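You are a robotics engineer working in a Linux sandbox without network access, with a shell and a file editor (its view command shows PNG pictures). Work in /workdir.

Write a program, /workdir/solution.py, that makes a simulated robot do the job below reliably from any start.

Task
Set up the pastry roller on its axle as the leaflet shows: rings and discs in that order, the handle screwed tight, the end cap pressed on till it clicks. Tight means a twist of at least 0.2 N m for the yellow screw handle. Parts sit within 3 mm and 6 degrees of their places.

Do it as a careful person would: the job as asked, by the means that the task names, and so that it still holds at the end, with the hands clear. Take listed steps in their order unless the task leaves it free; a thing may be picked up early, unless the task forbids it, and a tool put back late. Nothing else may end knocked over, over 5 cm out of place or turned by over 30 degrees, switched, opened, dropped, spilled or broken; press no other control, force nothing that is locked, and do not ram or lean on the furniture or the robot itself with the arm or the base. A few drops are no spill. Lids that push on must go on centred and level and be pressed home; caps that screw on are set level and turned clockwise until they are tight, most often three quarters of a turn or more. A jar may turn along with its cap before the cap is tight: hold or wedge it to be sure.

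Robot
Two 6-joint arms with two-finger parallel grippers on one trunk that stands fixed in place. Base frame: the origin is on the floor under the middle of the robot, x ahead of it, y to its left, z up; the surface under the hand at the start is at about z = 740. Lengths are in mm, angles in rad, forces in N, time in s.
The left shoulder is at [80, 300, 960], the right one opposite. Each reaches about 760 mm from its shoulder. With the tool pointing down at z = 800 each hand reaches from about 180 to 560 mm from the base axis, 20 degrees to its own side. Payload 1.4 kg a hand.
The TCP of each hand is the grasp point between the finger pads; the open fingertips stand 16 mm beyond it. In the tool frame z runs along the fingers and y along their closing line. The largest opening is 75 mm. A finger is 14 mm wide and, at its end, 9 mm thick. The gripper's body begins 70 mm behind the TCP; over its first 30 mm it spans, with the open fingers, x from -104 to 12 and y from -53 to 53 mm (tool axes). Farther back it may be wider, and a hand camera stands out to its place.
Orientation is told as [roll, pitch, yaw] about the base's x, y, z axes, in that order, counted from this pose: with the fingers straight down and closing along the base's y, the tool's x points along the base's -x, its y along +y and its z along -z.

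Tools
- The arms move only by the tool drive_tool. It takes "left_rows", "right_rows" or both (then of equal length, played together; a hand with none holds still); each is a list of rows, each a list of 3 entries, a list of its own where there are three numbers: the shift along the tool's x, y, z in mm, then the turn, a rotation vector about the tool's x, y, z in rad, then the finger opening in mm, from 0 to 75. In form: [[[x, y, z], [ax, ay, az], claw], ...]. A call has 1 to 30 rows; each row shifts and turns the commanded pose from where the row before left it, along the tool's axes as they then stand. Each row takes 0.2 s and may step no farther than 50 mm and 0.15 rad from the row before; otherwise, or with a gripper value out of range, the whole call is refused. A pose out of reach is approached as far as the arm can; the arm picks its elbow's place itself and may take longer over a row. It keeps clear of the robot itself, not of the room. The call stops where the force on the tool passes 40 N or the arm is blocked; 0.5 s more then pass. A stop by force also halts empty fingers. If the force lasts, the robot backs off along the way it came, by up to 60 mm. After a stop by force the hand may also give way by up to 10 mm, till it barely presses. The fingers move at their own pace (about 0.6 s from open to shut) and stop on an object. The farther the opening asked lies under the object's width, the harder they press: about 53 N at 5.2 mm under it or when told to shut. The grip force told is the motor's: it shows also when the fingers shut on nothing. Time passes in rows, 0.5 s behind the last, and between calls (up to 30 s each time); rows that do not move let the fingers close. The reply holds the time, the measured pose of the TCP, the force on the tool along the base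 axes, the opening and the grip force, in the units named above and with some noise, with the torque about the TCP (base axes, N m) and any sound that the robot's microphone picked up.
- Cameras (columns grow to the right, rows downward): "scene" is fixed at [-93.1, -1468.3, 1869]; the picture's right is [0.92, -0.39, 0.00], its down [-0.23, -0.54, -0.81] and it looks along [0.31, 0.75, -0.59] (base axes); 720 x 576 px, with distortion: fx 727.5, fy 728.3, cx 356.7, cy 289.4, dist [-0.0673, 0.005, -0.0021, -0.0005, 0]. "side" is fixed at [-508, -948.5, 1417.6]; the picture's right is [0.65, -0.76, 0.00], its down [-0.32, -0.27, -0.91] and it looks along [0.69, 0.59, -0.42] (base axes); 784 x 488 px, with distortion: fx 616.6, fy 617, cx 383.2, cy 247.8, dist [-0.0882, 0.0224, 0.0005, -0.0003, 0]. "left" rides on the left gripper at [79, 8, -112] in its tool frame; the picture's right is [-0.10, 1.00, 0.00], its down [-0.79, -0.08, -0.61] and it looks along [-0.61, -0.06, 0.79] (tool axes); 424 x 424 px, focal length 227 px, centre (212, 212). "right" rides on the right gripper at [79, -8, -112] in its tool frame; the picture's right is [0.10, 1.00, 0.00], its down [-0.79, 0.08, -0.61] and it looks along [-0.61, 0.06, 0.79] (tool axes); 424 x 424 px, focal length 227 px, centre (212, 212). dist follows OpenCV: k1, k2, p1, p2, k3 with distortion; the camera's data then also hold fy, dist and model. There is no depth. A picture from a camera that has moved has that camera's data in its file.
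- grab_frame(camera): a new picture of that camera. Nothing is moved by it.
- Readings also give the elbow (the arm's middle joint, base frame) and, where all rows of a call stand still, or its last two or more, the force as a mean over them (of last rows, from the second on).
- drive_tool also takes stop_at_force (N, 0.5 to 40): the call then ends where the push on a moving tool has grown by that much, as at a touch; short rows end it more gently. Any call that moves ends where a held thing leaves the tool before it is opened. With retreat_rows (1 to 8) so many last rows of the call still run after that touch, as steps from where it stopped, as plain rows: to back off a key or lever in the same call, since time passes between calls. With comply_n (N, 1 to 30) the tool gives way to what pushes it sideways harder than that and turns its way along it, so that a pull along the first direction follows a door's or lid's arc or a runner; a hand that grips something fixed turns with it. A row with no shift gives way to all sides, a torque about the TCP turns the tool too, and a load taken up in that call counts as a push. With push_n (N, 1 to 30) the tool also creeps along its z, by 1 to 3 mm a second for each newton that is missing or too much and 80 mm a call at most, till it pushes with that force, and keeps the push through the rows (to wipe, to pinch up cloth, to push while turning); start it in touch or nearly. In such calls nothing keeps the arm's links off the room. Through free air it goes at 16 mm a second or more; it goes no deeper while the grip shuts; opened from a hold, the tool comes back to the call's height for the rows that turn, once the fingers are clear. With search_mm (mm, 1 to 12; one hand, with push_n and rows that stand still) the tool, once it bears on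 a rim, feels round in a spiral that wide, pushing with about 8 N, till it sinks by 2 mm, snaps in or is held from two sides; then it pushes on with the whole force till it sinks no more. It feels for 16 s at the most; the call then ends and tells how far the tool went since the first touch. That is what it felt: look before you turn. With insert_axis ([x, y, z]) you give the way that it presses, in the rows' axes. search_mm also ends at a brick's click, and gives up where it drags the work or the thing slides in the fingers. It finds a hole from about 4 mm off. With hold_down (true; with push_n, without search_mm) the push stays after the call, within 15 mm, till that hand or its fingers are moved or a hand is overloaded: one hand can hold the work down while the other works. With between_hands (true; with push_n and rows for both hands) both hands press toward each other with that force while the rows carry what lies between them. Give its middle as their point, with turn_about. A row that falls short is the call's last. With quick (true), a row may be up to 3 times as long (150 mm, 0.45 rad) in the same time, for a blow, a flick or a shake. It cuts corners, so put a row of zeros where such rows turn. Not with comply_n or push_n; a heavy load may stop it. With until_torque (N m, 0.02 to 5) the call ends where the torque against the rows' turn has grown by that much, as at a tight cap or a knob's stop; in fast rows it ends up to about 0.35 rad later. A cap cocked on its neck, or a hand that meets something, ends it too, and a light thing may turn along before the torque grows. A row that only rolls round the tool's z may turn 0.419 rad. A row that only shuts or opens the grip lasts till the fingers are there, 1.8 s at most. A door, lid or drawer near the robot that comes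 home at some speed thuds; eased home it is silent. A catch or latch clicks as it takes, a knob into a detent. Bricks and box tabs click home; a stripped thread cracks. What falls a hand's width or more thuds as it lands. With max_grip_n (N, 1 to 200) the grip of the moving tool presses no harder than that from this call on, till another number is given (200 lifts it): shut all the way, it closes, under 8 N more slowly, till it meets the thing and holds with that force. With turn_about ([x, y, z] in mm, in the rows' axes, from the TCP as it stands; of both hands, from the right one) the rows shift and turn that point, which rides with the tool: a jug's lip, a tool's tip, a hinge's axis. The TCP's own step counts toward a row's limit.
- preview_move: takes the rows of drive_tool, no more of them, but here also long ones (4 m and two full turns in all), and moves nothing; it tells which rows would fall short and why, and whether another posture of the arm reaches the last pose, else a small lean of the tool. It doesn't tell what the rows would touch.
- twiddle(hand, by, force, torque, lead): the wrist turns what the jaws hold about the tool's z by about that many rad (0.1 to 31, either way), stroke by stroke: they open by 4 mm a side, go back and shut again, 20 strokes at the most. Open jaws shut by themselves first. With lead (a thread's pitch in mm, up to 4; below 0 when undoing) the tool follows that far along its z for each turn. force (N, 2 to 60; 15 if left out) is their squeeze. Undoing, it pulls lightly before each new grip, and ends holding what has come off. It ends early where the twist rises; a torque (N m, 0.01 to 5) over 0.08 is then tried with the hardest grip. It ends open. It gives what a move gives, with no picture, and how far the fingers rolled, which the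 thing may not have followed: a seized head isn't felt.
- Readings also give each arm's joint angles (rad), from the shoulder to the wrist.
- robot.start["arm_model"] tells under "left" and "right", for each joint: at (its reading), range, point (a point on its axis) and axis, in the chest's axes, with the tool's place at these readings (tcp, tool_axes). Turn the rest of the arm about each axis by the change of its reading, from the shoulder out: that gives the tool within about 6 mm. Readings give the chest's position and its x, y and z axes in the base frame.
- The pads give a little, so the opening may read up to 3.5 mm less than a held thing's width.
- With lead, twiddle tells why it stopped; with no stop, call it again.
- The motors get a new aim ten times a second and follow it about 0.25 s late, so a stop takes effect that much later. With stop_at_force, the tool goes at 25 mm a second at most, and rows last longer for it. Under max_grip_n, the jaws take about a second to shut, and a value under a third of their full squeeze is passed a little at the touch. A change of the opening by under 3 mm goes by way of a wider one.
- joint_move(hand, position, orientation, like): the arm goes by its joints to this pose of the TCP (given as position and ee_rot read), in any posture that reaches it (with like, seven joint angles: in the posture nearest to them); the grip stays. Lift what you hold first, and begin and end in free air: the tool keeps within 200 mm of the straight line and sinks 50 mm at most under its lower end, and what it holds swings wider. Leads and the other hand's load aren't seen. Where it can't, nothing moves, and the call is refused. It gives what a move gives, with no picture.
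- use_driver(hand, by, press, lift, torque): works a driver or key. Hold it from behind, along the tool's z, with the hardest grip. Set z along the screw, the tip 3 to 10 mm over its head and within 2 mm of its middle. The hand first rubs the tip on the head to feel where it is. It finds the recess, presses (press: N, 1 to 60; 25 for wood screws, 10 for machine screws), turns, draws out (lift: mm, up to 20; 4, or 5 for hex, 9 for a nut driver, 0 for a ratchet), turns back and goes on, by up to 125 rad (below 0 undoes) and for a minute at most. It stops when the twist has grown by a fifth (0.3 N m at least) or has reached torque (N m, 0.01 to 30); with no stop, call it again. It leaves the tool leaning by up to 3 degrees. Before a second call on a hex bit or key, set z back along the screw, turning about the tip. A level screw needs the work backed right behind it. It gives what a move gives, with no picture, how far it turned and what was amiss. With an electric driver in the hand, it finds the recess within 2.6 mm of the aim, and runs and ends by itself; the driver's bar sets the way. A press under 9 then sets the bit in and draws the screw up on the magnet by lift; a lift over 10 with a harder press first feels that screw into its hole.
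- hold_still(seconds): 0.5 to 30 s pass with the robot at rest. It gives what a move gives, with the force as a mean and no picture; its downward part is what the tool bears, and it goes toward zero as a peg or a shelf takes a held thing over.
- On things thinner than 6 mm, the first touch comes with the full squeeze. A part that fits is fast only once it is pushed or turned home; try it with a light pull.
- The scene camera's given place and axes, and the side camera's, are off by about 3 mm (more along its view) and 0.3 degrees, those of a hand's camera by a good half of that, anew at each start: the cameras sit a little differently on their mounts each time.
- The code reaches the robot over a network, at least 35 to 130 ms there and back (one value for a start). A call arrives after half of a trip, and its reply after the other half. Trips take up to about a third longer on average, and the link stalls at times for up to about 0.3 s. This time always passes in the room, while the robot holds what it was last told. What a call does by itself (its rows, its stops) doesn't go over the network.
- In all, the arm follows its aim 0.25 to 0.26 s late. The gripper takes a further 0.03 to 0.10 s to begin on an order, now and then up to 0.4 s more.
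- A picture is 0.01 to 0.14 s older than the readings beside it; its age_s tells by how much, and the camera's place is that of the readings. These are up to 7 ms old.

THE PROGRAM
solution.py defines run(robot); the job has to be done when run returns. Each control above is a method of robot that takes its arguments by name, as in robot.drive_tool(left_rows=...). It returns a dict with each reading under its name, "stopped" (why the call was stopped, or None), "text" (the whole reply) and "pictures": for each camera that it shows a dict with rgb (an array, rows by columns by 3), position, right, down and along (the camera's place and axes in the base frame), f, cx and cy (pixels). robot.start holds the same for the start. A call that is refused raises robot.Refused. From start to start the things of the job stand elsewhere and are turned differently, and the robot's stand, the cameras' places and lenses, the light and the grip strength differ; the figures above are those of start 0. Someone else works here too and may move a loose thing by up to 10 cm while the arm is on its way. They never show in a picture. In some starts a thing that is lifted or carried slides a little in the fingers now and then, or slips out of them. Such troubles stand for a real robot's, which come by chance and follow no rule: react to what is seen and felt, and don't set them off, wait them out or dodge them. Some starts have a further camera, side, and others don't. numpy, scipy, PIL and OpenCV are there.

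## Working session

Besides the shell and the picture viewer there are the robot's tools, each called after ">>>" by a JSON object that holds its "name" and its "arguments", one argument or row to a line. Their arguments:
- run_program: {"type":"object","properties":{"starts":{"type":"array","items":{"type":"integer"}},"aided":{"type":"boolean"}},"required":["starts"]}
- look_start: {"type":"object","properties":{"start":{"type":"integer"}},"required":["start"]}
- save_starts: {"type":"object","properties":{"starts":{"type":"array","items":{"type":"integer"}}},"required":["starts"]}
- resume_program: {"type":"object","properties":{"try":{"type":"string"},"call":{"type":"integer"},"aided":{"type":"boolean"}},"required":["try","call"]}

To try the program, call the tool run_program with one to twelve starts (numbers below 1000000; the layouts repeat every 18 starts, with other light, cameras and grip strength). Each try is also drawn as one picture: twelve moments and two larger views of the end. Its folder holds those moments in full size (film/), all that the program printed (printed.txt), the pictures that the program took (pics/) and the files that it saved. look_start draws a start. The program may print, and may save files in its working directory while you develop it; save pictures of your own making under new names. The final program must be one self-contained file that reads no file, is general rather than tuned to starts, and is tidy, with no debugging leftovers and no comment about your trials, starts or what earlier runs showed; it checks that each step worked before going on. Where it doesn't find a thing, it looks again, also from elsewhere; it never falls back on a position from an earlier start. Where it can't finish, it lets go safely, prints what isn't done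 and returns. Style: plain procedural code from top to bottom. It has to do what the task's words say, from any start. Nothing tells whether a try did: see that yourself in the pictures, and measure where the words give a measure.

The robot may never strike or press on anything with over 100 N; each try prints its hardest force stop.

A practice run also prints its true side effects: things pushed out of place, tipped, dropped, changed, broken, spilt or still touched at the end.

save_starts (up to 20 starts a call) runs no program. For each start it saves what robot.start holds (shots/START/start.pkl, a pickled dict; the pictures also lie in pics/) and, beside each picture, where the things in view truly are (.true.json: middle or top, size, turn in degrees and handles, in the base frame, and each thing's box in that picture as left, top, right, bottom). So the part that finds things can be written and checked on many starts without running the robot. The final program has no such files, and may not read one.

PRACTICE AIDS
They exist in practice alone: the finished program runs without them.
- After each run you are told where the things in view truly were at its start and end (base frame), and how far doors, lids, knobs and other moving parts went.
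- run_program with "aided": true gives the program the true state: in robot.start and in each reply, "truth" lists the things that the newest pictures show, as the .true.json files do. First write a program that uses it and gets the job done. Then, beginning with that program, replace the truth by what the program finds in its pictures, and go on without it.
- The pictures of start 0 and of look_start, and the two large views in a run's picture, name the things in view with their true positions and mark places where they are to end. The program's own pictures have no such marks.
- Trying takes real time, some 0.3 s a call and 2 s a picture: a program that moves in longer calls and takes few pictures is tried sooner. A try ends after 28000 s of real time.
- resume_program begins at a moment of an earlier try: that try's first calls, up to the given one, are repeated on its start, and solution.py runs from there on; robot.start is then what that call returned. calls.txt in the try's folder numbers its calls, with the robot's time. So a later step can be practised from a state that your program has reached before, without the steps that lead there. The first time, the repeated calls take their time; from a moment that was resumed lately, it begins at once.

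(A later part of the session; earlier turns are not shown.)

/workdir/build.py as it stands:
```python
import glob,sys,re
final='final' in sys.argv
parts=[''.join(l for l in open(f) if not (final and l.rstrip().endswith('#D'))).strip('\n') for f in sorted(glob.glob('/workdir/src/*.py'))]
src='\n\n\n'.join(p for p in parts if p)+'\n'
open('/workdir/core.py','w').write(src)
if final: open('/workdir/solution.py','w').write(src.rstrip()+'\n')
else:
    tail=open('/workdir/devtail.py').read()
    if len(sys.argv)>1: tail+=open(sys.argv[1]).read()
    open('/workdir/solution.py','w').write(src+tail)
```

```bash
cd /workdir && python3 ev.py 041; cp -r src src_041 && python3 build.py final && cp solution.py final_041.py && wc -l solution.py && awk 'length>120' solution.py | wc -l; grep -nE "say\(|#D|_save|truth|open\(|pickle|dbg|_tb" solution.py; python3 -m pyflakes solution.py 2>&1 | head; python3 -c "import solution; print('ok')"; sed -n 1,190p solution.py
```

```text
041_start1000 wR <48 axle [-2.  0.  4.] 0.79> <50 axle [-1.  1.  6.] 0.64> dR oR SEARCH-disc SEARCH-disc dR gR dR bR dR wR <231 axle [-2.  1.  3.] 0.72> hR h sp8.5 thr-8 sp8.7 T0.35 T0.68 <364 axle [ 2.  0. -2.] 0.99> cR snap15 | call 387 real 1149 cpu 199.
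041_start1008 wR dR oR dR gR dR bR dR wR hR h sp8.3 thr-7 sp7.5 T0.32 T0.58 cR snap10 | call 387 real 1041 cpu 184.
041_start1013 wR dR oR <94 axle [-1. -0.  2.] 0.90> dR DRAG DRAG <156 seen 13mm 0.75> gL dL bL dR dR wR hR <268 no room> hL hL sp6.0 thr-9 sp6.8 T0.32 T0.67 cL h h h h snap20 | call 544 real 1413 cpu 285.
1956 solution.py
0
python3.13: No module named pyflakes
ok
"""Set up the pastry roller: rings and discs on the axle, handle screwed tight, end cap clicked on.

Lengths are in mm and angles in rad, in the robot's base frame.
"""
from contextlib import suppress

import cv2
import numpy as np
from scipy.optimize import least_squares

TABLE_Z = 740.0
ORDER = ["white", "disc", "orange", "disc", "green", "disc", "blue", "disc", "white"]
NAMES = {"white": "white guide ring", "disc": "fluted disc", "orange": "orange ring", "green": "green ring",
         "blue": "blue ring", "handle": "screw handle", "cap": "end cap"}
HEIGHT = {"white": 10, "disc": 10, "orange": 18, "green": 18, "blue": 18, "handle": 64, "cap": 17.5}
RADIUS = {"white": 28, "disc": 26.5, "orange": 24, "green": 24, "blue": 24, "handle": 17, "cap": 14}
BOARD_HALF, BOARD_TOP, PEG_PITCH, PEG_SEAT = 122.0, 8.0, 86.0, 16.0
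AXLE_SEAT, AXLE_TIP, SPIGOT = 74.0, 201.0, 7.0
TIGHT = 0.35  # N m: the twist that the handle must bear, with a margin over the 0.2 asked for
LEAFLET_LEAN = 0.57
PLATE = np.array([35.5, 45.5, 6.5])  # half depth, half width and height of the plate under the axle

UP = np.array([0.0, 0.0, 1.0])
DOWN = np.diag([-1.0, 1.0, -1.0])
SIDE = {"left": 1, "right": -1}

arms = {}
world = {}


class Unfinished(Exception):
    """The job cannot be taken any further."""


# ---------------------------------------------------------------- geometry

def norm(v):
    return np.sqrt((v * v).sum(-1))


def wrap(angle, period=2 * np.pi):
    return (angle + period / 2) % period - period / 2


def rotation(vector):
    return cv2.Rodrigues(np.asarray(vector, float))[0]


def rotation_vector(R):
    skew = (R[..., [2, 0, 1], [1, 2, 0]] - R[..., [1, 2, 0], [2, 0, 1]]) / 2
    angle = np.arctan2(norm(skew), (np.trace(R, axis1=-2, axis2=-1) - 1) / 2)
    return skew / np.sinc(angle / np.pi)[..., None]


def about(axis, angle):
    """Rotation matrices about base axis 0, 1 or 2."""
    i, j = (axis + 1) % 3, (axis + 2) % 3
    R = np.zeros(np.shape(angle) + (3, 3))
    R[..., axis, axis] = 1
    R[..., i, i] = R[..., j, j] = np.cos(angle)
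    R[..., j, i] = np.sin(angle)
    R[..., i, j] = -np.sin(angle)
    return R


def turned(R, v):
    return np.einsum("...ij,...j->...i", R, v)


def attitude(yaw, tilt):
    """Tool axes with a level closing line and the fingers leaning by tilt toward the heading yaw."""
    return about(2, yaw) @ about(1, -tilt) @ DOWN


def yaw_and_tilt(R):
    yaw = np.arctan2(-R[0, 1], R[1, 1])
    return yaw, np.arctan2(R[0, 2] * np.cos(yaw) + R[1, 2] * np.sin(yaw), -R[2, 2])


def heading(yaw):
    return np.stack([np.cos(yaw), np.sin(yaw), 0 * yaw], -1)


def circle(radius, z, count=36):
    return radius * heading(np.arange(count) * 2 * np.pi / count) + z * UP


def drum(radius, low, high, count=36):
    return np.vstack([circle(radius, low, count), circle(radius, high, count)])


def slab(half, low, high):
    return np.array([[x, y, z] for x in (-half, half) for y in (-half, half) for z in (low, high)], float)


# ---------------------------------------------------------------- arm model

JOINT_LOW = np.array([-2.583, -1.536, 0.035, -1.536, 0.035, -2.059])
JOINT_HIGH = np.array([3.019, 2.059, 3.054, 1.536, 3.107, 2.059])
UPPER_ARM, FOREARM, FOREARM_ANGLE = 264.0, np.hypot(245, 60), np.arctan2(245, 60)
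WRIST_DROP, WRIST_TO_TCP = 74.0, np.array([44.0, 0.0, 166.3])

# What sets an arm's true pose apart from its readings, and how large each term is apt to be.
OFFSETS, SHIFT, LEAN, LENGTHS = slice(0, 6), slice(6, 9), slice(9, 11), slice(11, 13)
SAG, TOOL, MOUNT, PLAY = slice(13, 17), slice(17, 20), slice(20, 23), 23
ERROR_SPREAD = np.r_[0.02, 0.03, 0.03, 0.08, 0.04, 0.04, 20, 8, 8, 0.01, 0.02, 2, 2,
                     [0.005] * 4, [0.8] * 3, [0.003] * 3, 0.0007]
USUAL_PLAY = 0.0024
AS_READ = np.zeros(len(ERROR_SPREAD))


def arm_base(hand, errors):
    return np.array([60.0, 300.0 * SIDE[hand], 960.0]) + errors[SHIFT], rotation([*errors[LEAN], 0])


def link_pitches(q):
    fore = q[..., 1] + q[..., 2] - np.pi / 2
    return q[..., 1], fore + FOREARM_ANGLE, fore + q[..., 3] - np.pi / 2


def joint_errors(q, errors):
    upper, fore, wrist = np.sin(link_pitches(q))
    sag, zero = errors[SAG], 0 * upper
    return errors[OFFSETS] + np.stack([zero, sag[0] * upper + sag[1] * fore, sag[2] * fore,
                                       sag[3] * wrist, zero, zero], -1)


def forward(hand, q, errors):
    """TCP, tool axes and the arm's corner points (elbow, wrist, wrist centre, wrist motor)."""
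    side = SIDE[hand]
    q = q + joint_errors(q, errors)
    base, lean = arm_base(hand, errors)
    plane = lean @ about(2, -side * q[..., 0])
    upper, fore, last = (plane @ about(1, pitch) for pitch in link_pitches(q))
    elbow = base + 20 * plane[..., 0] + (UPPER_ARM + errors[LENGTHS][0]) * upper[..., 2]
    wrist = elbow + (FOREARM + errors[LENGTHS][1]) * fore[..., 2]
    centre = wrist - WRIST_DROP * last[..., 2]
    R = last @ about(0, side * (q[..., 4] - np.pi / 2)) @ about(2, side * q[..., 5]) @ DOWN
    return centre + R @ (WRIST_TO_TCP + errors[TOOL]), R, (elbow, wrist, centre, centre + 62 * last[..., 0])


def inverse(hand, p, R, errors):
    """Joint readings that bring the TCP to this pose; the arm is straight where that is out of reach."""
    side = SIDE[hand]
    base, lean = arm_base(hand, errors)
    centre = (p - R @ (WRIST_TO_TCP + errors[TOOL]) - base) @ lean
    swing = np.arctan2(centre[..., 1], centre[..., 0])
    M = about(2, -swing) @ lean.T @ R @ DOWN
    pitch = np.arctan2(M[..., 0, 2], M[..., 2, 2])
    out = norm(centre[..., :2]) - 20 + WRIST_DROP * np.sin(pitch)
    up = centre[..., 2] + WRIST_DROP * np.cos(pitch)
    a, b = np.array([UPPER_ARM, FOREARM]) + errors[LENGTHS]
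    bend = np.arccos(np.clip((out ** 2 + up ** 2 - a * a - b * b) / (2 * a * b), -1, 0.999))
    shoulder = np.arctan2(out, up) - np.arctan2(b * np.sin(bend), a + b * np.cos(bend))
    q = np.stack([-side * swing, shoulder, np.pi / 2 + bend - FOREARM_ANGLE,
                  np.pi / 2 + pitch - shoulder - bend + FOREARM_ANGLE,
                  np.pi / 2 - side * np.arcsin(np.clip(M[..., 1, 2], -1, 1)),
                  side * np.arctan2(M[..., 1, 0], M[..., 1, 1])], -1)
    return q - joint_errors(q - joint_errors(q, errors), errors)


def link_angles(q, play, errors):
    """The first joint's link trails its motor by some play, on the side it last moved from."""
    return q - np.multiply.outer(play, np.eye(6)[0]) * (USUAL_PLAY + errors[PLAY])


def tool_pose(hand):
    arm = arms[hand]
    return forward(hand, link_angles(arm["q"], arm["play"], arm["errors"]), arm["errors"])[:2]


def camera_pose(hand, q, play, errors):
    p, R, _ = forward(hand, link_angles(q, play, errors), errors)
    place, axes = arms[hand]["camera"]
    R = R @ rotation(errors[MOUNT])
    return p + R @ place, R @ axes


# ---------------------------------------------------------------- moving

FRICTION_LAG = np.array([3.4, 11, 7, 6, 6.5, 6]) / 1000
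STIFFNESS = np.array([80, 90, 80, 40, 12, 12]) * 1000.0


def meet_arm(start, hand):
    """Set up an arm's state from the first readings."""
    roll, pitch, yaw = start[hand + "_ee_rot"]
    R, picture = about(2, yaw) @ about(1, pitch) @ about(0, roll) @ DOWN, start["pictures"][hand]
    q = np.delete(start[hand + "_joint angles"], 2)
    mount = (picture["position"] - np.array(start[hand + "_position"])) @ R, R.T @ axes_of(picture)
```

>>> {"name": "run_program", "arguments": {
  "starts": [173,174,175,176,177,178,179,180,181,182,183,184],
  "aided": false
}}

```text
start 173: the program ran to its end; ended at 1089 s after 505 calls; force stops 0; side effects: none; picture: runs/042_start173/film.png
truly, at the start (base frame, mm): white guide ring middle [450.0, 21.0, 761.0], turned -45.0 degrees; yellow fluted disc middle [267.0, 82.0, 761.0], turned -45.0 degrees; orange ribbed ring middle [489.0, 210.0, 749.0], turned -67.0 degrees; yellow fluted disc middle [389.0, 82.0, 761.0], turned -45.0 degrees; green dotted ring middle [555.0, 155.0, 749.0], turned 2.0 degrees; yellow fluted disc middle [511.0, 82.0, 761.0], turned -45.0 degrees; blue grooved ring middle [350.0, -89.0, 749.0], turned 22.0 degrees; yellow fluted disc middle [328.0, 21.0, 761.0], turned -45.0 degrees; white guide ring middle [389.0, 204.0, 761.0], turned -45.0 degrees; yellow screw handle middle [563.0, 25.0, 772.0], turned 10.0 degrees; black end cap middle [633.0, 36.0, 749.0], turned -66.0 degrees; wooden peg board middle [389.0, 82.0, 751.0], turned -45.0 degrees; yellow pineapple cookie middle [164.0, 249.0, 757.0], turned -45.0 degrees; brown cocoa cookie middle [211.0, 296.0, 757.0], turned -45.0 degrees; brown cocoa cookie middle [117.0, 202.0, 757.0], turned -45.0 degrees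; roller axle middle [509.0, -102.0, 844.0], turned -45.0 degrees
truly, at the end (base frame, mm): white guide ring middle [509.0, -102.0, 819.0], turned -31.0 degrees; yellow fluted disc middle [509.0, -102.0, 829.0], turned -114.0 degrees; orange ribbed ring middle [509.0, -102.0, 843.0], turned -137.0 degrees; yellow fluted disc middle [509.0, -102.0, 857.0], turned -88.0 degrees; green dotted ring middle [509.0, -102.0, 871.0], turned -65.0 degrees; yellow fluted disc middle [509.0, -102.0, 913.0], turned -24.0 degrees; blue grooved ring middle [509.0, -102.0, 899.0], turned 0.0 degrees; yellow fluted disc middle [509.0, -102.0, 885.0], turned -86.0 degrees; white guide ring middle [509.0, -102.0, 923.0], turned -68.0 degrees; yellow screw handle middle [509.0, -102.0, 960.0], turned 87.0 degrees; black end cap middle [509.0, -102.0, 993.0], turned -84.0 degrees; brown cocoa cookie middle [257.0, 436.0, 757.0], turned -45.0 degrees; yellow pineapple cookie middle [211.0, 389.0, 757.0], turned -45.0 degrees; yellow pineapple cookie middle [304.0, 389.0, 757.0], turned -45.0 degrees; white sugar cookie middle [164.0, 342.0, 757.0], turned -45.0 degrees; leaflet middle [275.0, 696.0, 873.0], turned -45.0 degrees
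The roller is set up.

start 174: the program ran to its end; ended at 1029 s after 440 calls; force stops 0; side effects: none; picture: runs/042_start174/film.png
truly, at the start (base frame, mm): white guide ring middle [414.0, 127.0, 761.0], turned -45.0 degrees; yellow fluted disc middle [232.0, 188.0, 761.0], turned -45.0 degrees; orange ribbed ring middle [610.0, 38.0, 749.0], turned -37.0 degrees; yellow fluted disc middle [354.0, 188.0, 761.0], turned -45.0 degrees; green dotted ring middle [547.0, 216.0, 749.0], turned 65.0 degrees; yellow fluted disc middle [475.0, 188.0, 761.0], turned -45.0 degrees; blue grooved ring middle [307.0, 376.0, 749.0], turned -148.0 degrees; yellow fluted disc middle [293.0, 127.0, 761.0], turned -45.0 degrees; white guide ring middle [354.0, 310.0, 761.0], turned -45.0 degrees; yellow screw handle middle [523.0, 79.0, 772.0], turned -8.0 degrees; black end cap middle [523.0, 287.0, 749.0], turned 162.0 degrees; brown cocoa cookie middle [175.0, 402.0, 757.0], turned -45.0 degrees; yellow pineapple cookie middle [269.0, 495.0, 757.0], turned -45.0 degrees; wooden peg board middle [354.0, 188.0, 751.0], turned -45.0 degrees; roller axle middle [474.0, 4.0, 844.0], turned -45.0 degrees; yellow pineapple cookie middle [129.0, 355.0, 757.0], turned -45.0 degrees
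truly, at the end (base frame, mm): white guide ring middle [473.0, 5.0, 923.0], turned -57.0 degrees; yellow fluted disc middle [473.0, 4.0, 829.0], turned -162.0 degrees; orange ribbed ring middle [473.0, 4.0, 843.0], turned -57.0 degrees; yellow fluted disc middle [473.0, 4.0, 885.0], turned -62.0 degrees; green dotted ring middle [473.0, 4.0, 871.0], turned 35.0 degrees; yellow fluted disc middle [473.0, 4.0, 913.0], turned -83.0 degrees; blue grooved ring middle [473.0, 4.0, 899.0], turned -156.0 degrees; yellow fluted disc middle [474.0, 4.0, 857.0], turned -71.0 degrees; white guide ring middle [473.0, 4.0, 819.0], turned -76.0 degrees; yellow screw handle middle [474.0, 4.0, 960.0], turned 16.0 degrees; black end cap middle [474.0, 4.0, 992.0], turned 128.0 degrees; yellow pineapple cookie middle [175.0, 495.0, 757.0], turned -45.0 degrees; brown cocoa cookie middle [175.0, 402.0, 757.0], turned -45.0 degrees; yellow pineapple cookie middle [269.0, 495.0, 757.0], turned -45.0 degrees; white sugar cookie middle [129.0, 448.0, 757.0], turned -45.0 degrees; brown cocoa cookie middle [222.0, 542.0, 757.0], turned -45.0 degrees
The roller is set up.

start 175: the program ran to its end; ended at 869 s after 408 calls; force stops 0; side effects: none; picture: runs/042_start175/film.png
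truly, at the start (base frame, mm): white guide ring middle [433.0, -11.0, 761.0], turned -50.0 degrees; yellow fluted disc middle [256.0, 64.0, 761.0], turned -50.0 degrees; orange ribbed ring middle [633.0, -131.0, 749.0], turned 21.0 degrees; yellow fluted disc middle [377.0, 54.0, 761.0], turned -50.0 degrees; green dotted ring middle [295.0, 223.0, 749.0], turned -135.0 degrees; yellow fluted disc middle [499.0, 44.0, 761.0], turned -50.0 degrees; blue grooved ring middle [322.0, 119.0, 765.0], turned -50.0 degrees; yellow fluted disc middle [312.0, -2.0, 761.0], turned -50.0 degrees; white guide ring middle [387.0, 175.0, 761.0], turned -50.0 degrees; yellow screw handle middle [585.0, 134.0, 772.0], turned -21.0 degrees; black end cap middle [625.0, -35.0, 749.0], turned 70.0 degrees; wooden peg board middle [377.0, 54.0, 751.0], turned -50.0 degrees; yellow pineapple cookie middle [164.0, 249.0, 757.0], turned -45.0 degrees; brown cocoa cookie middle [211.0, 296.0, 757.0], turned -45.0 degrees; brown cocoa cookie middle [117.0, 202.0, 757.0], turned -45.0 degrees; roller axle middle [509.0, -102.0, 844.0], turned -45.0 degrees
truly, at the end (base frame, mm): white guide ring middle [509.0, -102.0, 923.0], turned -36.0 degrees; yellow fluted disc middle [509.0, -102.0, 885.0], turned -116.0 degrees; orange ribbed ring middle [509.0, -102.0, 843.0], turned 26.0 degrees; yellow fluted disc middle [509.0, -102.0, 829.0], turned -85.0 degrees; green dotted ring middle [509.0, -102.0, 871.0], turned 178.0 degrees; yellow fluted disc middle [509.0, -102.0, 857.0], turned -26.0 degrees; blue grooved ring middle [509.0, -102.0, 899.0], turned -107.0 degrees; yellow fluted disc middle [509.0, -102.0, 913.0], turned -56.0 degrees; white guide ring middle [509.0, -102.0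, 819.0], turned -103.0 degrees; yellow screw handle middle [509.0, -102.0, 960.0], turned 1.0 degrees; black end cap middle [509.0, -102.0, 992.0], turned 79.0 degrees; brown cocoa cookie middle [257.0, 436.0, 757.0], turned -45.0 degrees; yellow pineapple cookie middle [211.0, 389.0, 757.0], turned -45.0 degrees; yellow pineapple cookie middle [304.0, 389.0, 757.0], turned -45.0 degrees; white sugar cookie middle [164.0, 342.0, 757.0], turned -45.0 degrees; leaflet middle [275.0, 696.0, 873.0], turned -45.0 degrees
The roller is set up.

start 176: the program ran to its end; ended at 1024 s after 458 calls; force stops 0; side effects: none; picture: runs/042_start176/film.png
truly, at the start (base frame, mm): white guide ring middle [412.0, 31.0, 761.0], turned -48.0 degrees; yellow fluted disc middle [233.0, 101.0, 761.0], turned -48.0 degrees; orange ribbed ring middle [272.0, 283.0, 749.0], turned -75.0 degrees; yellow fluted disc middle [355.0, 95.0, 761.0], turned -48.0 degrees; green dotted ring middle [567.0, -91.0, 749.0], turned -149.0 degrees; yellow fluted disc middle [476.0, 89.0, 761.0], turned -48.0 degrees; blue grooved ring middle [538.0, 207.0, 749.0], turned -132.0 degrees; yellow fluted disc middle [291.0, 37.0, 761.0], turned -48.0 degrees; white guide ring middle [361.0, 216.0, 761.0], turned -48.0 degrees; yellow screw handle middle [557.0, 15.0, 772.0], turned 65.0 degrees; black end cap middle [619.0, -29.0, 749.0], turned 129.0 degrees; wooden peg board middle [355.0, 95.0, 751.0], turned -48.0 degrees; roller axle middle [474.0, -66.0, 844.0], turned -45.0 degrees; brown cocoa cookie middle [175.0, 331.0, 757.0], turned -45.0 degrees; yellow pineapple cookie middle [129.0, 284.0, 757.0], turned -45.0 degrees; long cookie tray middle [152.0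, 354.0, 744.0], turned -45.0 degrees
truly, at the end (base frame, mm): white guide ring middle [473.0, -67.0, 819.0], turned -91.0 degrees; yellow fluted disc middle [473.0, -67.0, 857.0], turned -126.0 degrees; orange ribbed ring middle [474.0, -67.0, 843.0], turned -116.0 degrees; yellow fluted disc middle [474.0, -67.0, 913.0], turned -57.0 degrees; green dotted ring middle [474.0, -67.0, 871.0], turned -132.0 degrees; yellow fluted disc middle [474.0, -67.0, 885.0], turned -16.0 degrees; blue grooved ring middle [474.0, -67.0, 899.0], turned -163.0 degrees; yellow fluted disc middle [474.0, -67.0, 829.0], turned -76.0 degrees; white guide ring middle [473.0, -67.0, 923.0], turned -84.0 degrees; yellow screw handle middle [474.0, -66.0, 960.0], turned 145.0 degrees; black end cap middle [473.0, -66.0, 993.0], turned 108.0 degrees; brown cocoa cookie middle [222.0, 471.0, 757.0], turned -45.0 degrees; yellow pineapple cookie middle [175.0, 424.0, 757.0], turned -45.0 degrees; yellow pineapple cookie middle [269.0, 424.0, 757.0], turned -45.0 degrees; white sugar cookie middle [129.0, 378.0, 757.0], turned -45.0 degrees; brown cocoa cookie middle [175.0, 331.0, 757.0], turned -45.0 degrees
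The roller is set up.

start 177: the program ran to its end; ended at 1125 s after 541 calls; force stops 0; side effects: none; picture: runs/042_start177/film.png
truly, at the start (base frame, mm): white guide ring middle [389.0, 120.0, 761.0], turned -44.0 degrees; yellow fluted disc middle [205.0, 178.0, 761.0], turned -44.0 degrees; orange ribbed ring middle [489.0, 18.0, 749.0], turned 46.0 degrees; yellow fluted disc middle [327.0, 180.0, 761.0], turned -44.0 degrees; green dotted ring middle [586.0, 73.0, 749.0], turned 112.0 degrees; yellow fluted disc middle [449.0, 182.0, 761.0], turned -44.0 degrees; blue grooved ring middle [411.0, 332.0, 749.0], turned 136.0 degrees; yellow fluted disc middle [267.0, 118.0, 761.0], turned -44.0 degrees; white guide ring middle [325.0, 302.0, 761.0], turned -44.0 degrees; yellow screw handle middle [546.0, 153.0, 772.0], turned -138.0 degrees; black end cap middle [558.0, -103.0, 749.0], turned 47.0 degrees; roller axle middle [438.0, -31.0, 844.0], turned -45.0 degrees; wooden peg board middle [327.0, 180.0, 751.0], turned -44.0 degrees; brown cocoa cookie middle [140.0, 366.0, 757.0], turned -45.0 degrees; long cookie tray middle [117.0, 390.0, 744.0], turned -45.0 degrees; yellow pineapple cookie middle [233.0, 460.0, 757.0], turned -45.0 degrees
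truly, at the end (base frame, mm): white guide ring middle [438.0, -31.0, 819.0], turned -93.0 degrees; yellow fluted disc middle [438.0, -31.0, 913.0], turned -129.0 degrees; orange ribbed ring middle [438.0, -31.0, 843.0], turned 96.0 degrees; yellow fluted disc middle [438.0, -31.0, 885.0], turned -59.0 degrees; green dotted ring middle [438.0, -31.0, 871.0], turned 102.0 degrees; yellow fluted disc middle [438.0, -31.0, 857.0], turned -88.0 degrees; blue grooved ring middle [438.0, -31.0, 899.0], turned 86.0 degrees; yellow fluted disc middle [438.0, -31.0, 829.0], turned -72.0 degrees; white guide ring middle [438.0, -31.0, 923.0], turned -81.0 degrees; yellow screw handle middle [438.0, -31.0, 960.0], turned -118.0 degrees; black end cap middle [438.0, -31.0, 992.0], turned 61.0 degrees; yellow pineapple cookie middle [233.0, 460.0, 757.0], turned -45.0 degrees; brown cocoa cookie middle [187.0, 506.0, 757.0], turned -45.0 degrees; yellow pineapple cookie middle [140.0, 460.0, 757.0], turned -45.0 degrees; brown cocoa cookie middle [140.0, 366.0, 757.0], turned -45.0 degrees; long cookie tray middle [117.0, 390.0, 744.0], turned -45.0 degrees
The roller is set up.

start 178: the program ran to its end; ended at 805 s after 386 calls; force stops 0; side effects: none; picture: runs/042_start178/film.png
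truly, at the start (base frame, mm): white guide ring middle [413.0, -333.0, 761.0], turned -103.0 degrees; yellow fluted disc middle [367.0, -146.0, 761.0], turned -103.0 degrees; orange ribbed ring middle [303.0, -360.0, 754.0], turned 142.0 degrees; yellow fluted disc middle [432.0, -249.0, 761.0], turned -103.0 degrees; green dotted ring middle [432.0, -548.0, 753.0], turned -39.0 degrees; yellow fluted disc middle [496.0, -352.0, 761.0], turned -103.0 degrees; blue grooved ring middle [455.0, -104.0, 753.0], turned -151.0 degrees; yellow fluted disc middle [348.0, -230.0, 761.0], turned -103.0 degrees; white guide ring middle [534.0, -184.0, 761.0], turned -103.0 degrees; yellow screw handle middle [581.0, -573.0, 772.0], turned -38.0 degrees; black end cap middle [620.0, -292.0, 749.0], turned 104.0 degrees; roller axle middle [388.0, -482.0, 844.0], turned -90.0 degrees; clear gift box middle [383.0, 228.0, 758.0], turned -90.0 degrees; red divider strip middle [517.0, 323.0, 760.0], turned -90.0 degrees; wooden peg board middle [432.0, -249.0, 751.0], turned -103.0 degrees; yellow pineapple cookie middle [326.0, 76.0, 757.0], turned -90.0 degrees
truly, at the end (base frame, mm): white guide ring middle [388.0, -482.0, 923.0], turned -160.0 degrees; yellow fluted disc middle [388.0, -482.0, 829.0], turned -169.0 degrees; orange ribbed ring middle [388.0, -482.0, 843.0], turned 74.0 degrees; yellow fluted disc middle [388.0, -482.0, 913.0], turned -140.0 degrees; green dotted ring middle [388.0, -482.0, 871.0], turned -48.0 degrees; yellow fluted disc middle [388.0, -482.0, 857.0], turned -79.0 degrees; blue grooved ring middle [388.0, -482.0, 899.0], turned 149.0 degrees; yellow fluted disc middle [388.0, -482.0, 885.0], turned -140.0 degrees; white guide ring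 middle [388.0, -482.0, 819.0], turned -139.0 degrees; yellow screw handle middle [388.0, -482.0, 960.0], turned -42.0 degrees; black end cap middle [388.0, -482.0, 992.0], turned 74.0 degrees; roller axle middle [388.0, -482.0, 844.0], turned -92.0 degrees; clear gift box middle [383.0, 228.0, 758.0], turned -90.0 degrees; wooden peg board middle [431.0, -248.0, 751.0], turned -103.0 degrees
The roller is set up.

start 179: the program ran to its end; ended at 1210 s after 580 calls; force stops 0; side effects: none; picture: runs/042_start179/film.png
truly, at the start (base frame, mm): white guide ring middle [386.0, 85.0, 761.0], turned -44.0 degrees; yellow fluted disc middle [202.0, 142.0, 761.0], turned -44.0 degrees; orange ribbed ring middle [381.0, 349.0, 749.0], turned -57.0 degrees; yellow fluted disc middle [324.0, 144.0, 761.0], turned -44.0 degrees; green dotted ring middle [217.0, 309.0, 749.0], turned 146.0 degrees; yellow fluted disc middle [445.0, 147.0, 761.0], turned -44.0 degrees; blue grooved ring middle [538.0, 111.0, 749.0], turned -91.0 degrees; yellow fluted disc middle [264.0, 82.0, 761.0], turned -44.0 degrees; white guide ring middle [321.0, 266.0, 761.0], turned -44.0 degrees; yellow screw handle middle [573.0, -65.0, 772.0], turned 124.0 degrees; black end cap middle [409.0, 285.0, 749.0], turned 23.0 degrees; roller axle middle [438.0, -31.0, 844.0], turned -45.0 degrees; brown cocoa cookie middle [140.0, 366.0, 757.0], turned -45.0 degrees; wooden peg board middle [324.0, 144.0, 751.0], turned -44.0 degrees; yellow pineapple cookie middle [233.0, 460.0, 757.0], turned -45.0 degrees; yellow pineapple cookie middle [93.0, 320.0, 757.0], turned -45.0 degrees
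truly, at the end (base frame, mm): white guide ring middle [439.0, -31.0, 819.0], turned -87.0 degrees; yellow fluted disc middle [439.0, -31.0, 913.0], turned -87.0 degrees; orange ribbed ring middle [438.0, -31.0, 843.0], turned -110.0 degrees; yellow fluted disc middle [439.0, -31.0, 857.0], turned -65.0 degrees; green dotted ring middle [439.0, -31.0, 871.0], turned 73.0 degrees; yellow fluted disc middle [439.0, -31.0, 885.0], turned -87.0 degrees; blue grooved ring middle [439.0, -31.0, 899.0], turned -110.0 degrees; yellow fluted disc middle [438.0, -31.0, 829.0], turned -69.0 degrees; white guide ring middle [439.0, -31.0, 923.0], turned -76.0 degrees; yellow screw handle middle [438.0, -31.0, 960.0], turned 158.0 degrees; black end cap middle [438.0, -31.0, 993.0], turned -15.0 degrees; yellow pineapple cookie middle [233.0, 460.0, 757.0], turned -45.0 degrees; brown cocoa cookie middle [187.0, 506.0, 757.0], turned -45.0 degrees; yellow pineapple cookie middle [140.0, 460.0, 757.0], turned -45.0 degrees; brown cocoa cookie middle [140.0, 366.0, 757.0], turned -45.0 degrees; white sugar cookie middle [93.0, 413.0, 757.0], turned -45.0 degrees
The roller is set up.

start 180: the program ran to its end; ended at 811 s after 397 calls; force stops 0; side effects: none; picture: runs/042_start180/film.png
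truly, at the start (base frame, mm): white guide ring middle [401.0, -313.0, 761.0], turned -94.0 degrees; yellow fluted disc middle [328.0, -135.0, 761.0], turned -94.0 degrees; orange ribbed ring middle [521.0, -450.0, 749.0], turned -167.0 degrees; yellow fluted disc middle [407.0, -227.0, 761.0], turned -94.0 degrees; green dotted ring middle [475.0, -41.0, 749.0], turned 1.0 degrees; yellow fluted disc middle [487.0, -320.0, 761.0], turned -94.0 degrees; blue grooved ring middle [320.0, -406.0, 749.0], turned 18.0 degrees; yellow fluted disc middle [322.0, -221.0, 761.0], turned -94.0 degrees; white guide ring middle [500.0, -148.0, 761.0], turned -94.0 degrees; yellow screw handle middle [624.0, -367.0, 772.0], turned 151.0 degrees; black end cap middle [489.0, -537.0, 749.0], turned -15.0 degrees; roller axle middle [388.0, -432.0, 844.0], turned -90.0 degrees; clear gift box middle [383.0, 278.0, 758.0], turned -90.0 degrees; yellow pineapple cookie middle [326.0, 126.0, 757.0], turned -90.0 degrees; wooden peg board middle [407.0, -227.0, 751.0], turned -94.0 degrees; brown cocoa cookie middle [392.0, 126.0, 757.0], turned -90.0 degrees
truly, at the end (base frame, mm): white guide ring middle [388.0, -432.0, 923.0], turned -150.0 degrees; yellow fluted disc middle [388.0, -432.0, 829.0], turned -160.0 degrees; orange ribbed ring middle [388.0, -432.0, 843.0], turned -153.0 degrees; yellow fluted disc middle [388.0, -432.0, 885.0], turned 176.0 degrees; green dotted ring middle [388.0, -432.0, 871.0], turned -57.0 degrees; yellow fluted disc middle [388.0, -432.0, 913.0], turned -56.0 degrees; blue grooved ring middle [388.0, -432.0, 899.0], turned 21.0 degrees; yellow fluted disc middle [388.0, -432.0, 857.0], turned -160.0 degrees; white guide ring middle [388.0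, -432.0, 819.0], turned -143.0 degrees; yellow screw handle middle [388.0, -432.0, 960.0], turned 152.0 degrees; black end cap middle [388.0, -432.0, 992.0], turned -37.0 degrees; roller axle middle [388.0, -432.0, 844.0], turned -92.0 degrees; clear gift box middle [383.0, 278.0, 758.0], turned -90.0 degrees; red divider strip middle [517.0, 373.0, 760.0], turned -90.0 degrees
The roller is set up.

start 181: the program ran to its end; ended at 1005 s after 446 calls; force stops 0; side effects: none; picture: runs/042_start181/film.png
truly, at the start (base frame, mm): white guide ring middle [414.0, 55.0, 761.0], turned -41.0 degrees; yellow fluted disc middle [228.0, 104.0, 761.0], turned -41.0 degrees; orange ribbed ring middle [443.0, 287.0, 749.0], turned 53.0 degrees; yellow fluted disc middle [349.0, 111.0, 761.0], turned -41.0 degrees; green dotted ring middle [336.0, -60.0, 754.0], turned -30.0 degrees; yellow fluted disc middle [471.0, 119.0, 761.0], turned -41.0 degrees; blue grooved ring middle [528.0, 233.0, 749.0], turned -140.0 degrees; yellow fluted disc middle [292.0, 47.0, 761.0], turned -41.0 degrees; white guide ring middle [341.0, 233.0, 761.0], turned -41.0 degrees; yellow screw handle middle [588.0, 70.0, 772.0], turned -118.0 degrees; black end cap middle [660.0, 45.0, 749.0], turned 178.0 degrees; roller axle middle [474.0, -66.0, 844.0], turned -45.0 degrees; wooden peg board middle [349.0, 111.0, 751.0], turned -41.0 degrees; brown cocoa cookie middle [175.0, 331.0, 757.0], turned -45.0 degrees; yellow pineapple cookie middle [269.0, 424.0, 757.0], turned -45.0 degrees; yellow pineapple cookie middle [129.0, 284.0, 757.0], turned -45.0 degrees
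truly, at the end (base frame, mm): white guide ring middle [473.0, -66.0, 819.0], turned -27.0 degrees; yellow fluted disc middle [474.0, -67.0, 885.0], turned -165.0 degrees; orange ribbed ring middle [473.0, -66.0, 843.0], turned 14.0 degrees; yellow fluted disc middle [474.0, -67.0, 913.0], turned -59.0 degrees; green dotted ring middle [473.0, -66.0, 871.0], turned -9.0 degrees; yellow fluted disc middle [474.0, -67.0, 857.0], turned -83.0 degrees; blue grooved ring middle [474.0, -67.0, 899.0], turned 166.0 degrees; yellow fluted disc middle [473.0, -66.0, 829.0], turned -76.0 degrees; white guide ring middle [474.0, -66.0, 923.0], turned -77.0 degrees; yellow screw handle middle [474.0, -66.0, 960.0], turned -80.0 degrees; black end cap middle [474.0, -66.0, 993.0], turned 159.0 degrees; brown cocoa cookie middle [222.0, 471.0, 757.0], turned -45.0 degrees; yellow pineapple cookie middle [175.0, 424.0, 757.0], turned -45.0 degrees; yellow pineapple cookie middle [269.0, 424.0, 757.0], turned -45.0 degrees; white sugar cookie middle [129.0, 378.0, 757.0], turned -45.0 degrees; brown cocoa cookie middle [175.0, 331.0, 757.0], turned -45.0 degrees
The roller is set up.

start 182: the program ran to its end; ended at 316 s after 116 calls; force stops 0; side effects: roller ribbed on the floor; picture: runs/042_start182/film.png
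truly, at the start (base frame, mm): white guide ring middle [455.0, -4.0, 761.0], turned -40.0 degrees; yellow fluted disc middle [268.0, 42.0, 761.0], turned -40.0 degrees; orange ribbed ring middle [716.0, -43.0, 749.0], turned -180.0 degrees; yellow fluted disc middle [389.0, 52.0, 761.0], turned -40.0 degrees; green dotted ring middle [631.0, -115.0, 749.0], turned -90.0 degrees; yellow fluted disc middle [510.0, 62.0, 761.0], turned -40.0 degrees; blue grooved ring middle [520.0, 187.0, 749.0], turned -17.0 degrees; yellow fluted disc middle [333.0, -14.0, 761.0], turned -40.0 degrees; white guide ring middle [380.0, 173.0, 761.0], turned -40.0 degrees; yellow screw handle middle [416.0, 293.0, 772.0], turned 58.0 degrees; black end cap middle [513.0, -174.0, 749.0], turned -75.0 degrees; brown cocoa cookie middle [257.0, 436.0, 757.0], turned -45.0 degrees; yellow pineapple cookie middle [304.0, 389.0, 757.0], turned -45.0 degrees; yellow pineapple cookie middle [211.0, 389.0, 757.0], turned -45.0 degrees; white sugar cookie middle [164.0, 342.0, 757.0], turned -45.0 degrees; roller axle middle [509.0, -102.0, 844.0], turned -45.0 degrees
truly, at the end (base frame, mm): white guide ring middle [509.0, -102.0, 819.0], turned -24.0 degrees; yellow fluted disc middle [268.0, 42.0, 761.0], turned -41.0 degrees; orange ribbed ring middle [713.0, -132.0, 22.0], turned -133.0 degrees; yellow fluted disc middle [389.0, 52.0, 761.0], turned -41.0 degrees; green dotted ring middle [630.0, -115.0, 749.0], turned -90.0 degrees; yellow fluted disc middle [510.0, 61.0, 761.0], turned -40.0 degrees; blue grooved ring middle [520.0, 187.0, 749.0], turned -17.0 degrees; yellow fluted disc middle [509.0, -102.0, 829.0], turned -42.0 degrees; white guide ring middle [379.0, 173.0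, 761.0], turned -41.0 degrees; yellow screw handle middle [416.0, 293.0, 772.0], turned 58.0 degrees; black end cap middle [513.0, -174.0, 749.0], turned -75.0 degrees; brown cocoa cookie middle [257.0, 436.0, 757.0], turned -45.0 degrees; yellow pineapple cookie middle [211.0, 389.0, 757.0], turned -45.0 degrees; yellow pineapple cookie middle [304.0, 389.0, 757.0], turned -45.0 degrees; white sugar cookie middle [164.0, 342.0, 757.0], turned -45.0 degrees; leaflet middle [275.0, 696.0, 873.0], turned -45.0 degrees
Not finished: the orange ring is not to be found. Still to go on: orange ring, fluted disc, green ring, fluted disc, blue ring, fluted disc, white guide ring, screw handle, end cap.

start 183: the program ran to its end; ended at 1049 s after 476 calls; force stops 0; side effects: none; picture: runs/042_start183/film.png
truly, at the start (base frame, mm): white guide ring middle [442.0, 25.0, 761.0], turned -48.0 degrees; yellow fluted disc middle [263.0, 96.0, 761.0], turned -48.0 degrees; orange ribbed ring middle [519.0, -25.0, 749.0], turned -25.0 degrees; yellow fluted disc middle [385.0, 89.0, 761.0], turned -48.0 degrees; green dotted ring middle [670.0, 55.0, 749.0], turned -82.0 degrees; yellow fluted disc middle [506.0, 83.0, 761.0], turned -48.0 degrees; blue grooved ring middle [400.0, -77.0, 754.0], turned -55.0 degrees; yellow fluted disc middle [321.0, 32.0, 761.0], turned -48.0 degrees; white guide ring middle [392.0, 211.0, 761.0], turned -48.0 degrees; yellow screw handle middle [578.0, -155.0, 772.0], turned -90.0 degrees; black end cap middle [514.0, -210.0, 749.0], turned -32.0 degrees; brown cocoa cookie middle [257.0, 436.0, 757.0], turned -45.0 degrees; yellow pineapple cookie middle [304.0, 389.0, 757.0], turned -45.0 degrees;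 yellow pineapple cookie middle [211.0, 389.0, 757.0], turned -45.0 degrees; white sugar cookie middle [164.0, 342.0, 757.0], turned -45.0 degrees; leaflet middle [275.0, 696.0, 873.0], turned -45.0 degrees
truly, at the end (base frame, mm): white guide ring middle [509.0, -102.0, 819.0], turned -89.0 degrees; yellow fluted disc middle [509.0, -102.0, 885.0], turned -112.0 degrees; orange ribbed ring middle [509.0, -102.0, 843.0], turned 23.0 degrees; yellow fluted disc middle [509.0, -101.0, 829.0], turned -82.0 degrees; green dotted ring middle [509.0, -102.0, 871.0], turned -116.0 degrees; yellow fluted disc middle [509.0, -102.0, 913.0], turned -88.0 degrees; blue grooved ring middle [509.0, -102.0, 899.0], turned -15.0 degrees; yellow fluted disc middle [509.0, -101.0, 857.0], turned -87.0 degrees; white guide ring middle [509.0, -102.0, 923.0], turned -86.0 degrees; yellow screw handle middle [509.0, -102.0, 960.0], turned -96.0 degrees; black end cap middle [509.0, -102.0, 993.0], turned -17.0 degrees; brown cocoa cookie middle [257.0, 436.0, 757.0], turned -45.0 degrees; yellow pineapple cookie middle [211.0, 389.0, 757.0], turned -45.0 degrees; white sugar cookie middle [164.0, 342.0, 757.0], turned -45.0 degrees; yellow pineapple cookie middle [304.0, 389.0, 757.0], turned -45.0 degrees; leaflet middle [275.0, 696.0, 873.0], turned -45.0 degrees
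The roller is set up.

start 184: the program ran to its end; ended at 992 s after 433 calls; force stops 0; side effects: none; picture: runs/042_start184/film.png
truly, at the start (base frame, mm): white guide ring middle [436.0, 2.0, 761.0], turned -91.0 degrees; yellow fluted disc middle [352.0, 175.0, 761.0], turned -91.0 degrees; orange ribbed ring middle [614.0, -83.0, 749.0], turned 44.0 degrees; yellow fluted disc middle [437.0, 88.0, 761.0], turned -91.0 degrees; green dotted ring middle [584.0, 94.0, 749.0], turned -162.0 degrees; yellow fluted disc middle [522.0, 1.0, 761.0], turned -91.0 degrees; blue grooved ring middle [604.0, 187.0, 749.0], turned -92.0 degrees; yellow fluted disc middle [351.0, 89.0, 761.0], turned -91.0 degrees; white guide ring middle [524.0, 173.0, 761.0], turned -91.0 degrees; yellow screw handle middle [270.0, 23.0, 772.0], turned 89.0 degrees; black end cap middle [472.0, -199.0, 749.0], turned 97.0 degrees; roller axle middle [388.0, -132.0, 844.0], turned -90.0 degrees; yellow pineapple cookie middle [326.0, 426.0, 757.0], turned -90.0 degrees; brown cocoa cookie middle [326.0, 360.0, 757.0], turned -90.0 degrees; brown cocoa cookie middle [392.0, 426.0, 757.0], turned -90.0 degrees; yellow pineapple cookie middle [392.0, 360.0, 757.0], turned -90.0 degrees
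truly, at the end (base frame, mm): white guide ring middle [388.0, -132.0, 819.0], turned -106.0 degrees; yellow fluted disc middle [388.0, -132.0, 913.0], turned -135.0 degrees; orange ribbed ring middle [388.0, -132.0, 843.0], turned 46.0 degrees; yellow fluted disc middle [388.0, -132.0, 885.0], turned -104.0 degrees; green dotted ring middle [388.0, -132.0, 871.0], turned 168.0 degrees; yellow fluted disc middle [388.0, -132.0, 857.0], turned -112.0 degrees; blue grooved ring middle [388.0, -132.0, 899.0], turned -138.0 degrees; yellow fluted disc middle [388.0, -132.0, 829.0], turned -113.0 degrees; white guide ring middle [388.0, -132.0, 923.0], turned -111.0 degrees; yellow screw handle middle [388.0, -132.0, 960.0], turned 73.0 degrees; black end cap middle [388.0, -132.0, 992.0], turned 101.0 degrees; yellow pineapple cookie middle [326.0, 426.0, 757.0], turned -90.0 degrees; brown cocoa cookie middle [326.0, 360.0, 757.0], turned -90.0 degrees; brown cocoa cookie middle [392.0, 426.0, 757.0], turned -90.0 degrees; yellow pineapple cookie middle [392.0, 360.0, 757.0], turned -90.0 degrees; clear gift box middle [383.0, 578.0, 758.0], turned -90.0 degrees
The roller is set up.
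```

View /workdir/runs/042_start182/film.png

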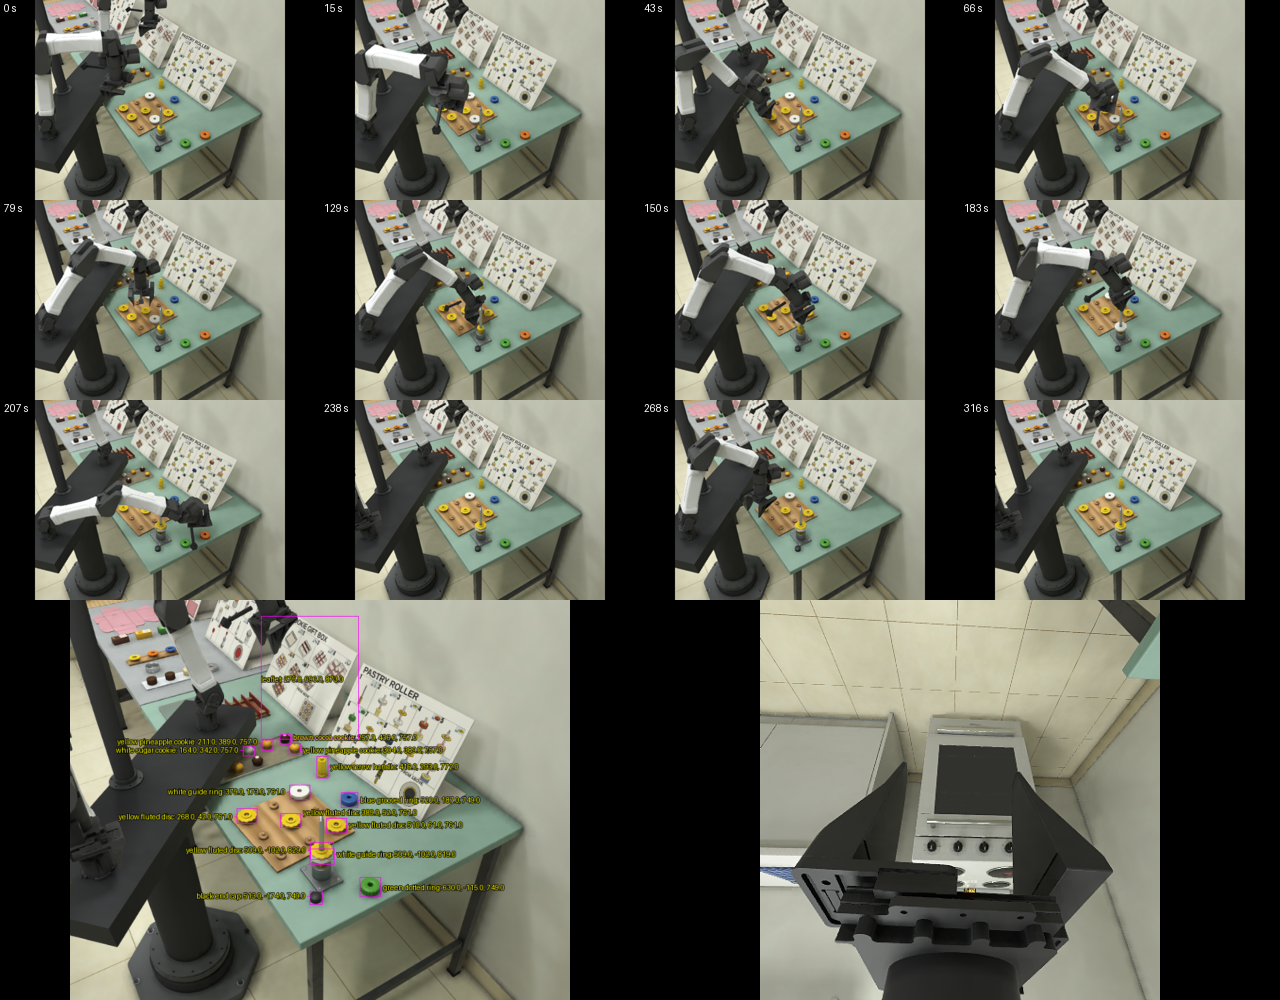

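```bash
cd /workdir; ls runs/042_start182 runs/042_start182/pics; cut -c1-170 runs/042_start182/calls.txt | sed -n 1,125p
```

```text
runs/042_start182:
calls.txt
film
film.png
pics
printed.txt
solution.py

runs/042_start182/pics:
000_left.json
000_left.png
000_right.json
000_right.png
000_scene.json
000_scene.png
000_side.json
000_side.png
001_scene.json
001_scene.png
005_right.json
005_right.png
008_right.json
008_right.png
010_right.json
010_right.png
013_right.json
013_right.png
016_right.json
016_right.png
019_right.json
019_right.png
022_right.json
022_right.png
024_right.json
024_right.png
028_right.json
028_right.png
031_right.json
031_right.png
034_right.json
034_right.png
037_right.json
037_right.png
041_right.json
041_right.png
049_right.json
049_right.png
052_right.json
052_right.png
054_right.json
054_right.png
064_right.json
064_right.png
067_right.json
067_right.png
074_right.json
074_right.png
076_right.json
076_right.png
078_right.json
078_right.png
089_right.json
089_right.png
093_right.json
093_right.png
102_right.json
102_right.png
104_right.json
104_right.png
108_scene.json
108_scene.png
109_side.json
109_side.png
111_right.json
111_right.png
113_right.json
113_right.png
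116_right.json
116_right.png
118_right.json
118_right.png
120_right.json
120_right.png
123_right.json
123_right.png
125_right.json
125_right.png
127_right.json
127_right.png
130_right.json
130_right.png
132_right.json
132_right.png
134_right.json
134_right.png
137_right.json
137_right.png
139_right.json
139_right.png
1 0.3 s grab_frame
2 6.1 s drive_tool
3 9.3 s drive_tool
4 9.3 s grab_frame
5 15.3 s drive_tool
6 15.4 s grab_frame
7 19.0 s drive_tool
8 19.1 s grab_frame
9 23.8 s drive_tool
10 23.8 s grab_frame
11 43.4 s drive_tool
12 43.5 s grab_frame
13 48.7 s drive_tool
14 48.8 s grab_frame
15 54.5 s drive_tool
16 54.5 s grab_frame
17 58.7 s drive_tool
18 58.7 s grab_frame
19 66.4 s drive_tool
20 67.3 s drive_tool
21 67.4 s grab_frame
22 72.3 s drive_tool
23 72.4 s grab_frame
24 78.8 s drive_tool
25 78.8 s grab_frame
26 86.7 s drive_tool
27 86.8 s grab_frame
28 122.5 s drive_tool
29 125.1 s drive_tool
30 125.2 s grab_frame
31 127.5 s drive_tool
32 128.7 s drive_tool
33 129.4 s drive_tool
34 131.1 s drive_tool
35 132.3 s drive_tool
36 133.4 s drive_tool
37 133.5 s grab_frame
38 139.3 s drive_tool
39 139.4 s grab_frame
40 141.4 s drive_tool
41 141.4 s grab_frame
42 142.6 s drive_tool
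43 143.4 s drive_tool
44 144.8 s drive_tool
45 146.5 s drive_tool
46 149.6 s drive_tool
47 150.5 s drive_tool
48 151.7 s drive_tool
49 153.1 s drive_tool
50 153.1 s grab_frame
51 163.6 s drive_tool
52 163.7 s grab_frame
53 168.1 s drive_tool
54 169.3 s drive_tool
55 171.0 s drive_tool
56 172.1 s drive_tool
57 173.3 s drive_tool
58 173.3 s grab_frame
59 179.2 s drive_tool
60 179.3 s grab_frame
61 181.4 s drive_tool
62 181.5 s grab_frame
63 183.0 s drive_tool
64 183.7 s drive_tool
65 185.1 s drive_tool
66 186.7 s drive_tool
67 189.5 s drive_tool
68 190.5 s drive_tool
69 191.7 s drive_tool
70 193.1 s drive_tool
71 193.1 s grab_frame
72 207.0 s drive_tool
73 208.4 s drive_tool
74 208.4 s grab_frame
75 213.7 s drive_tool
76 215.1 s drive_tool
77 216.1 s drive_tool
78 217.4 s drive_tool
79 222.0 s drive_tool
80 223.6 s drive_tool
81 224.9 s drive_tool
82 225.0 s grab_frame
83 229.5 s drive_tool
84 229.6 s grab_frame
85 237.0 s drive_tool
86 238.4 s drive_tool
87 238.4 s grab_frame
88 238.6 s grab_frame
89 244.9 s drive_tool
90 244.9 s grab_frame
91 249.2 s drive_tool
92 249.4 s grab_frame
93 253.8 s drive_tool
94 253.8 s grab_frame
95 258.4 s drive_tool
96 258.5 s grab_frame
97 262.6 s drive_tool
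98 262.7 s grab_frame
99 267.6 s drive_tool
100 267.6 s grab_frame
101 271.8 s drive_tool
102 271.9 s grab_frame
103 278.4 s drive_tool
104 278.5 s grab_frame
105 283.9 s drive_tool
106 283.9 s grab_frame
107 290.0 s drive_tool
108 290.0 s grab_frame
109 296.3 s drive_tool
110 296.4 s grab_frame
111 302.0 s drive_tool
112 302.0 s grab_frame
113 307.4 s drive_tool
114 307.4 s grab_frame
115 311.0 s drive_tool
116 316.2 s drive_tool
```

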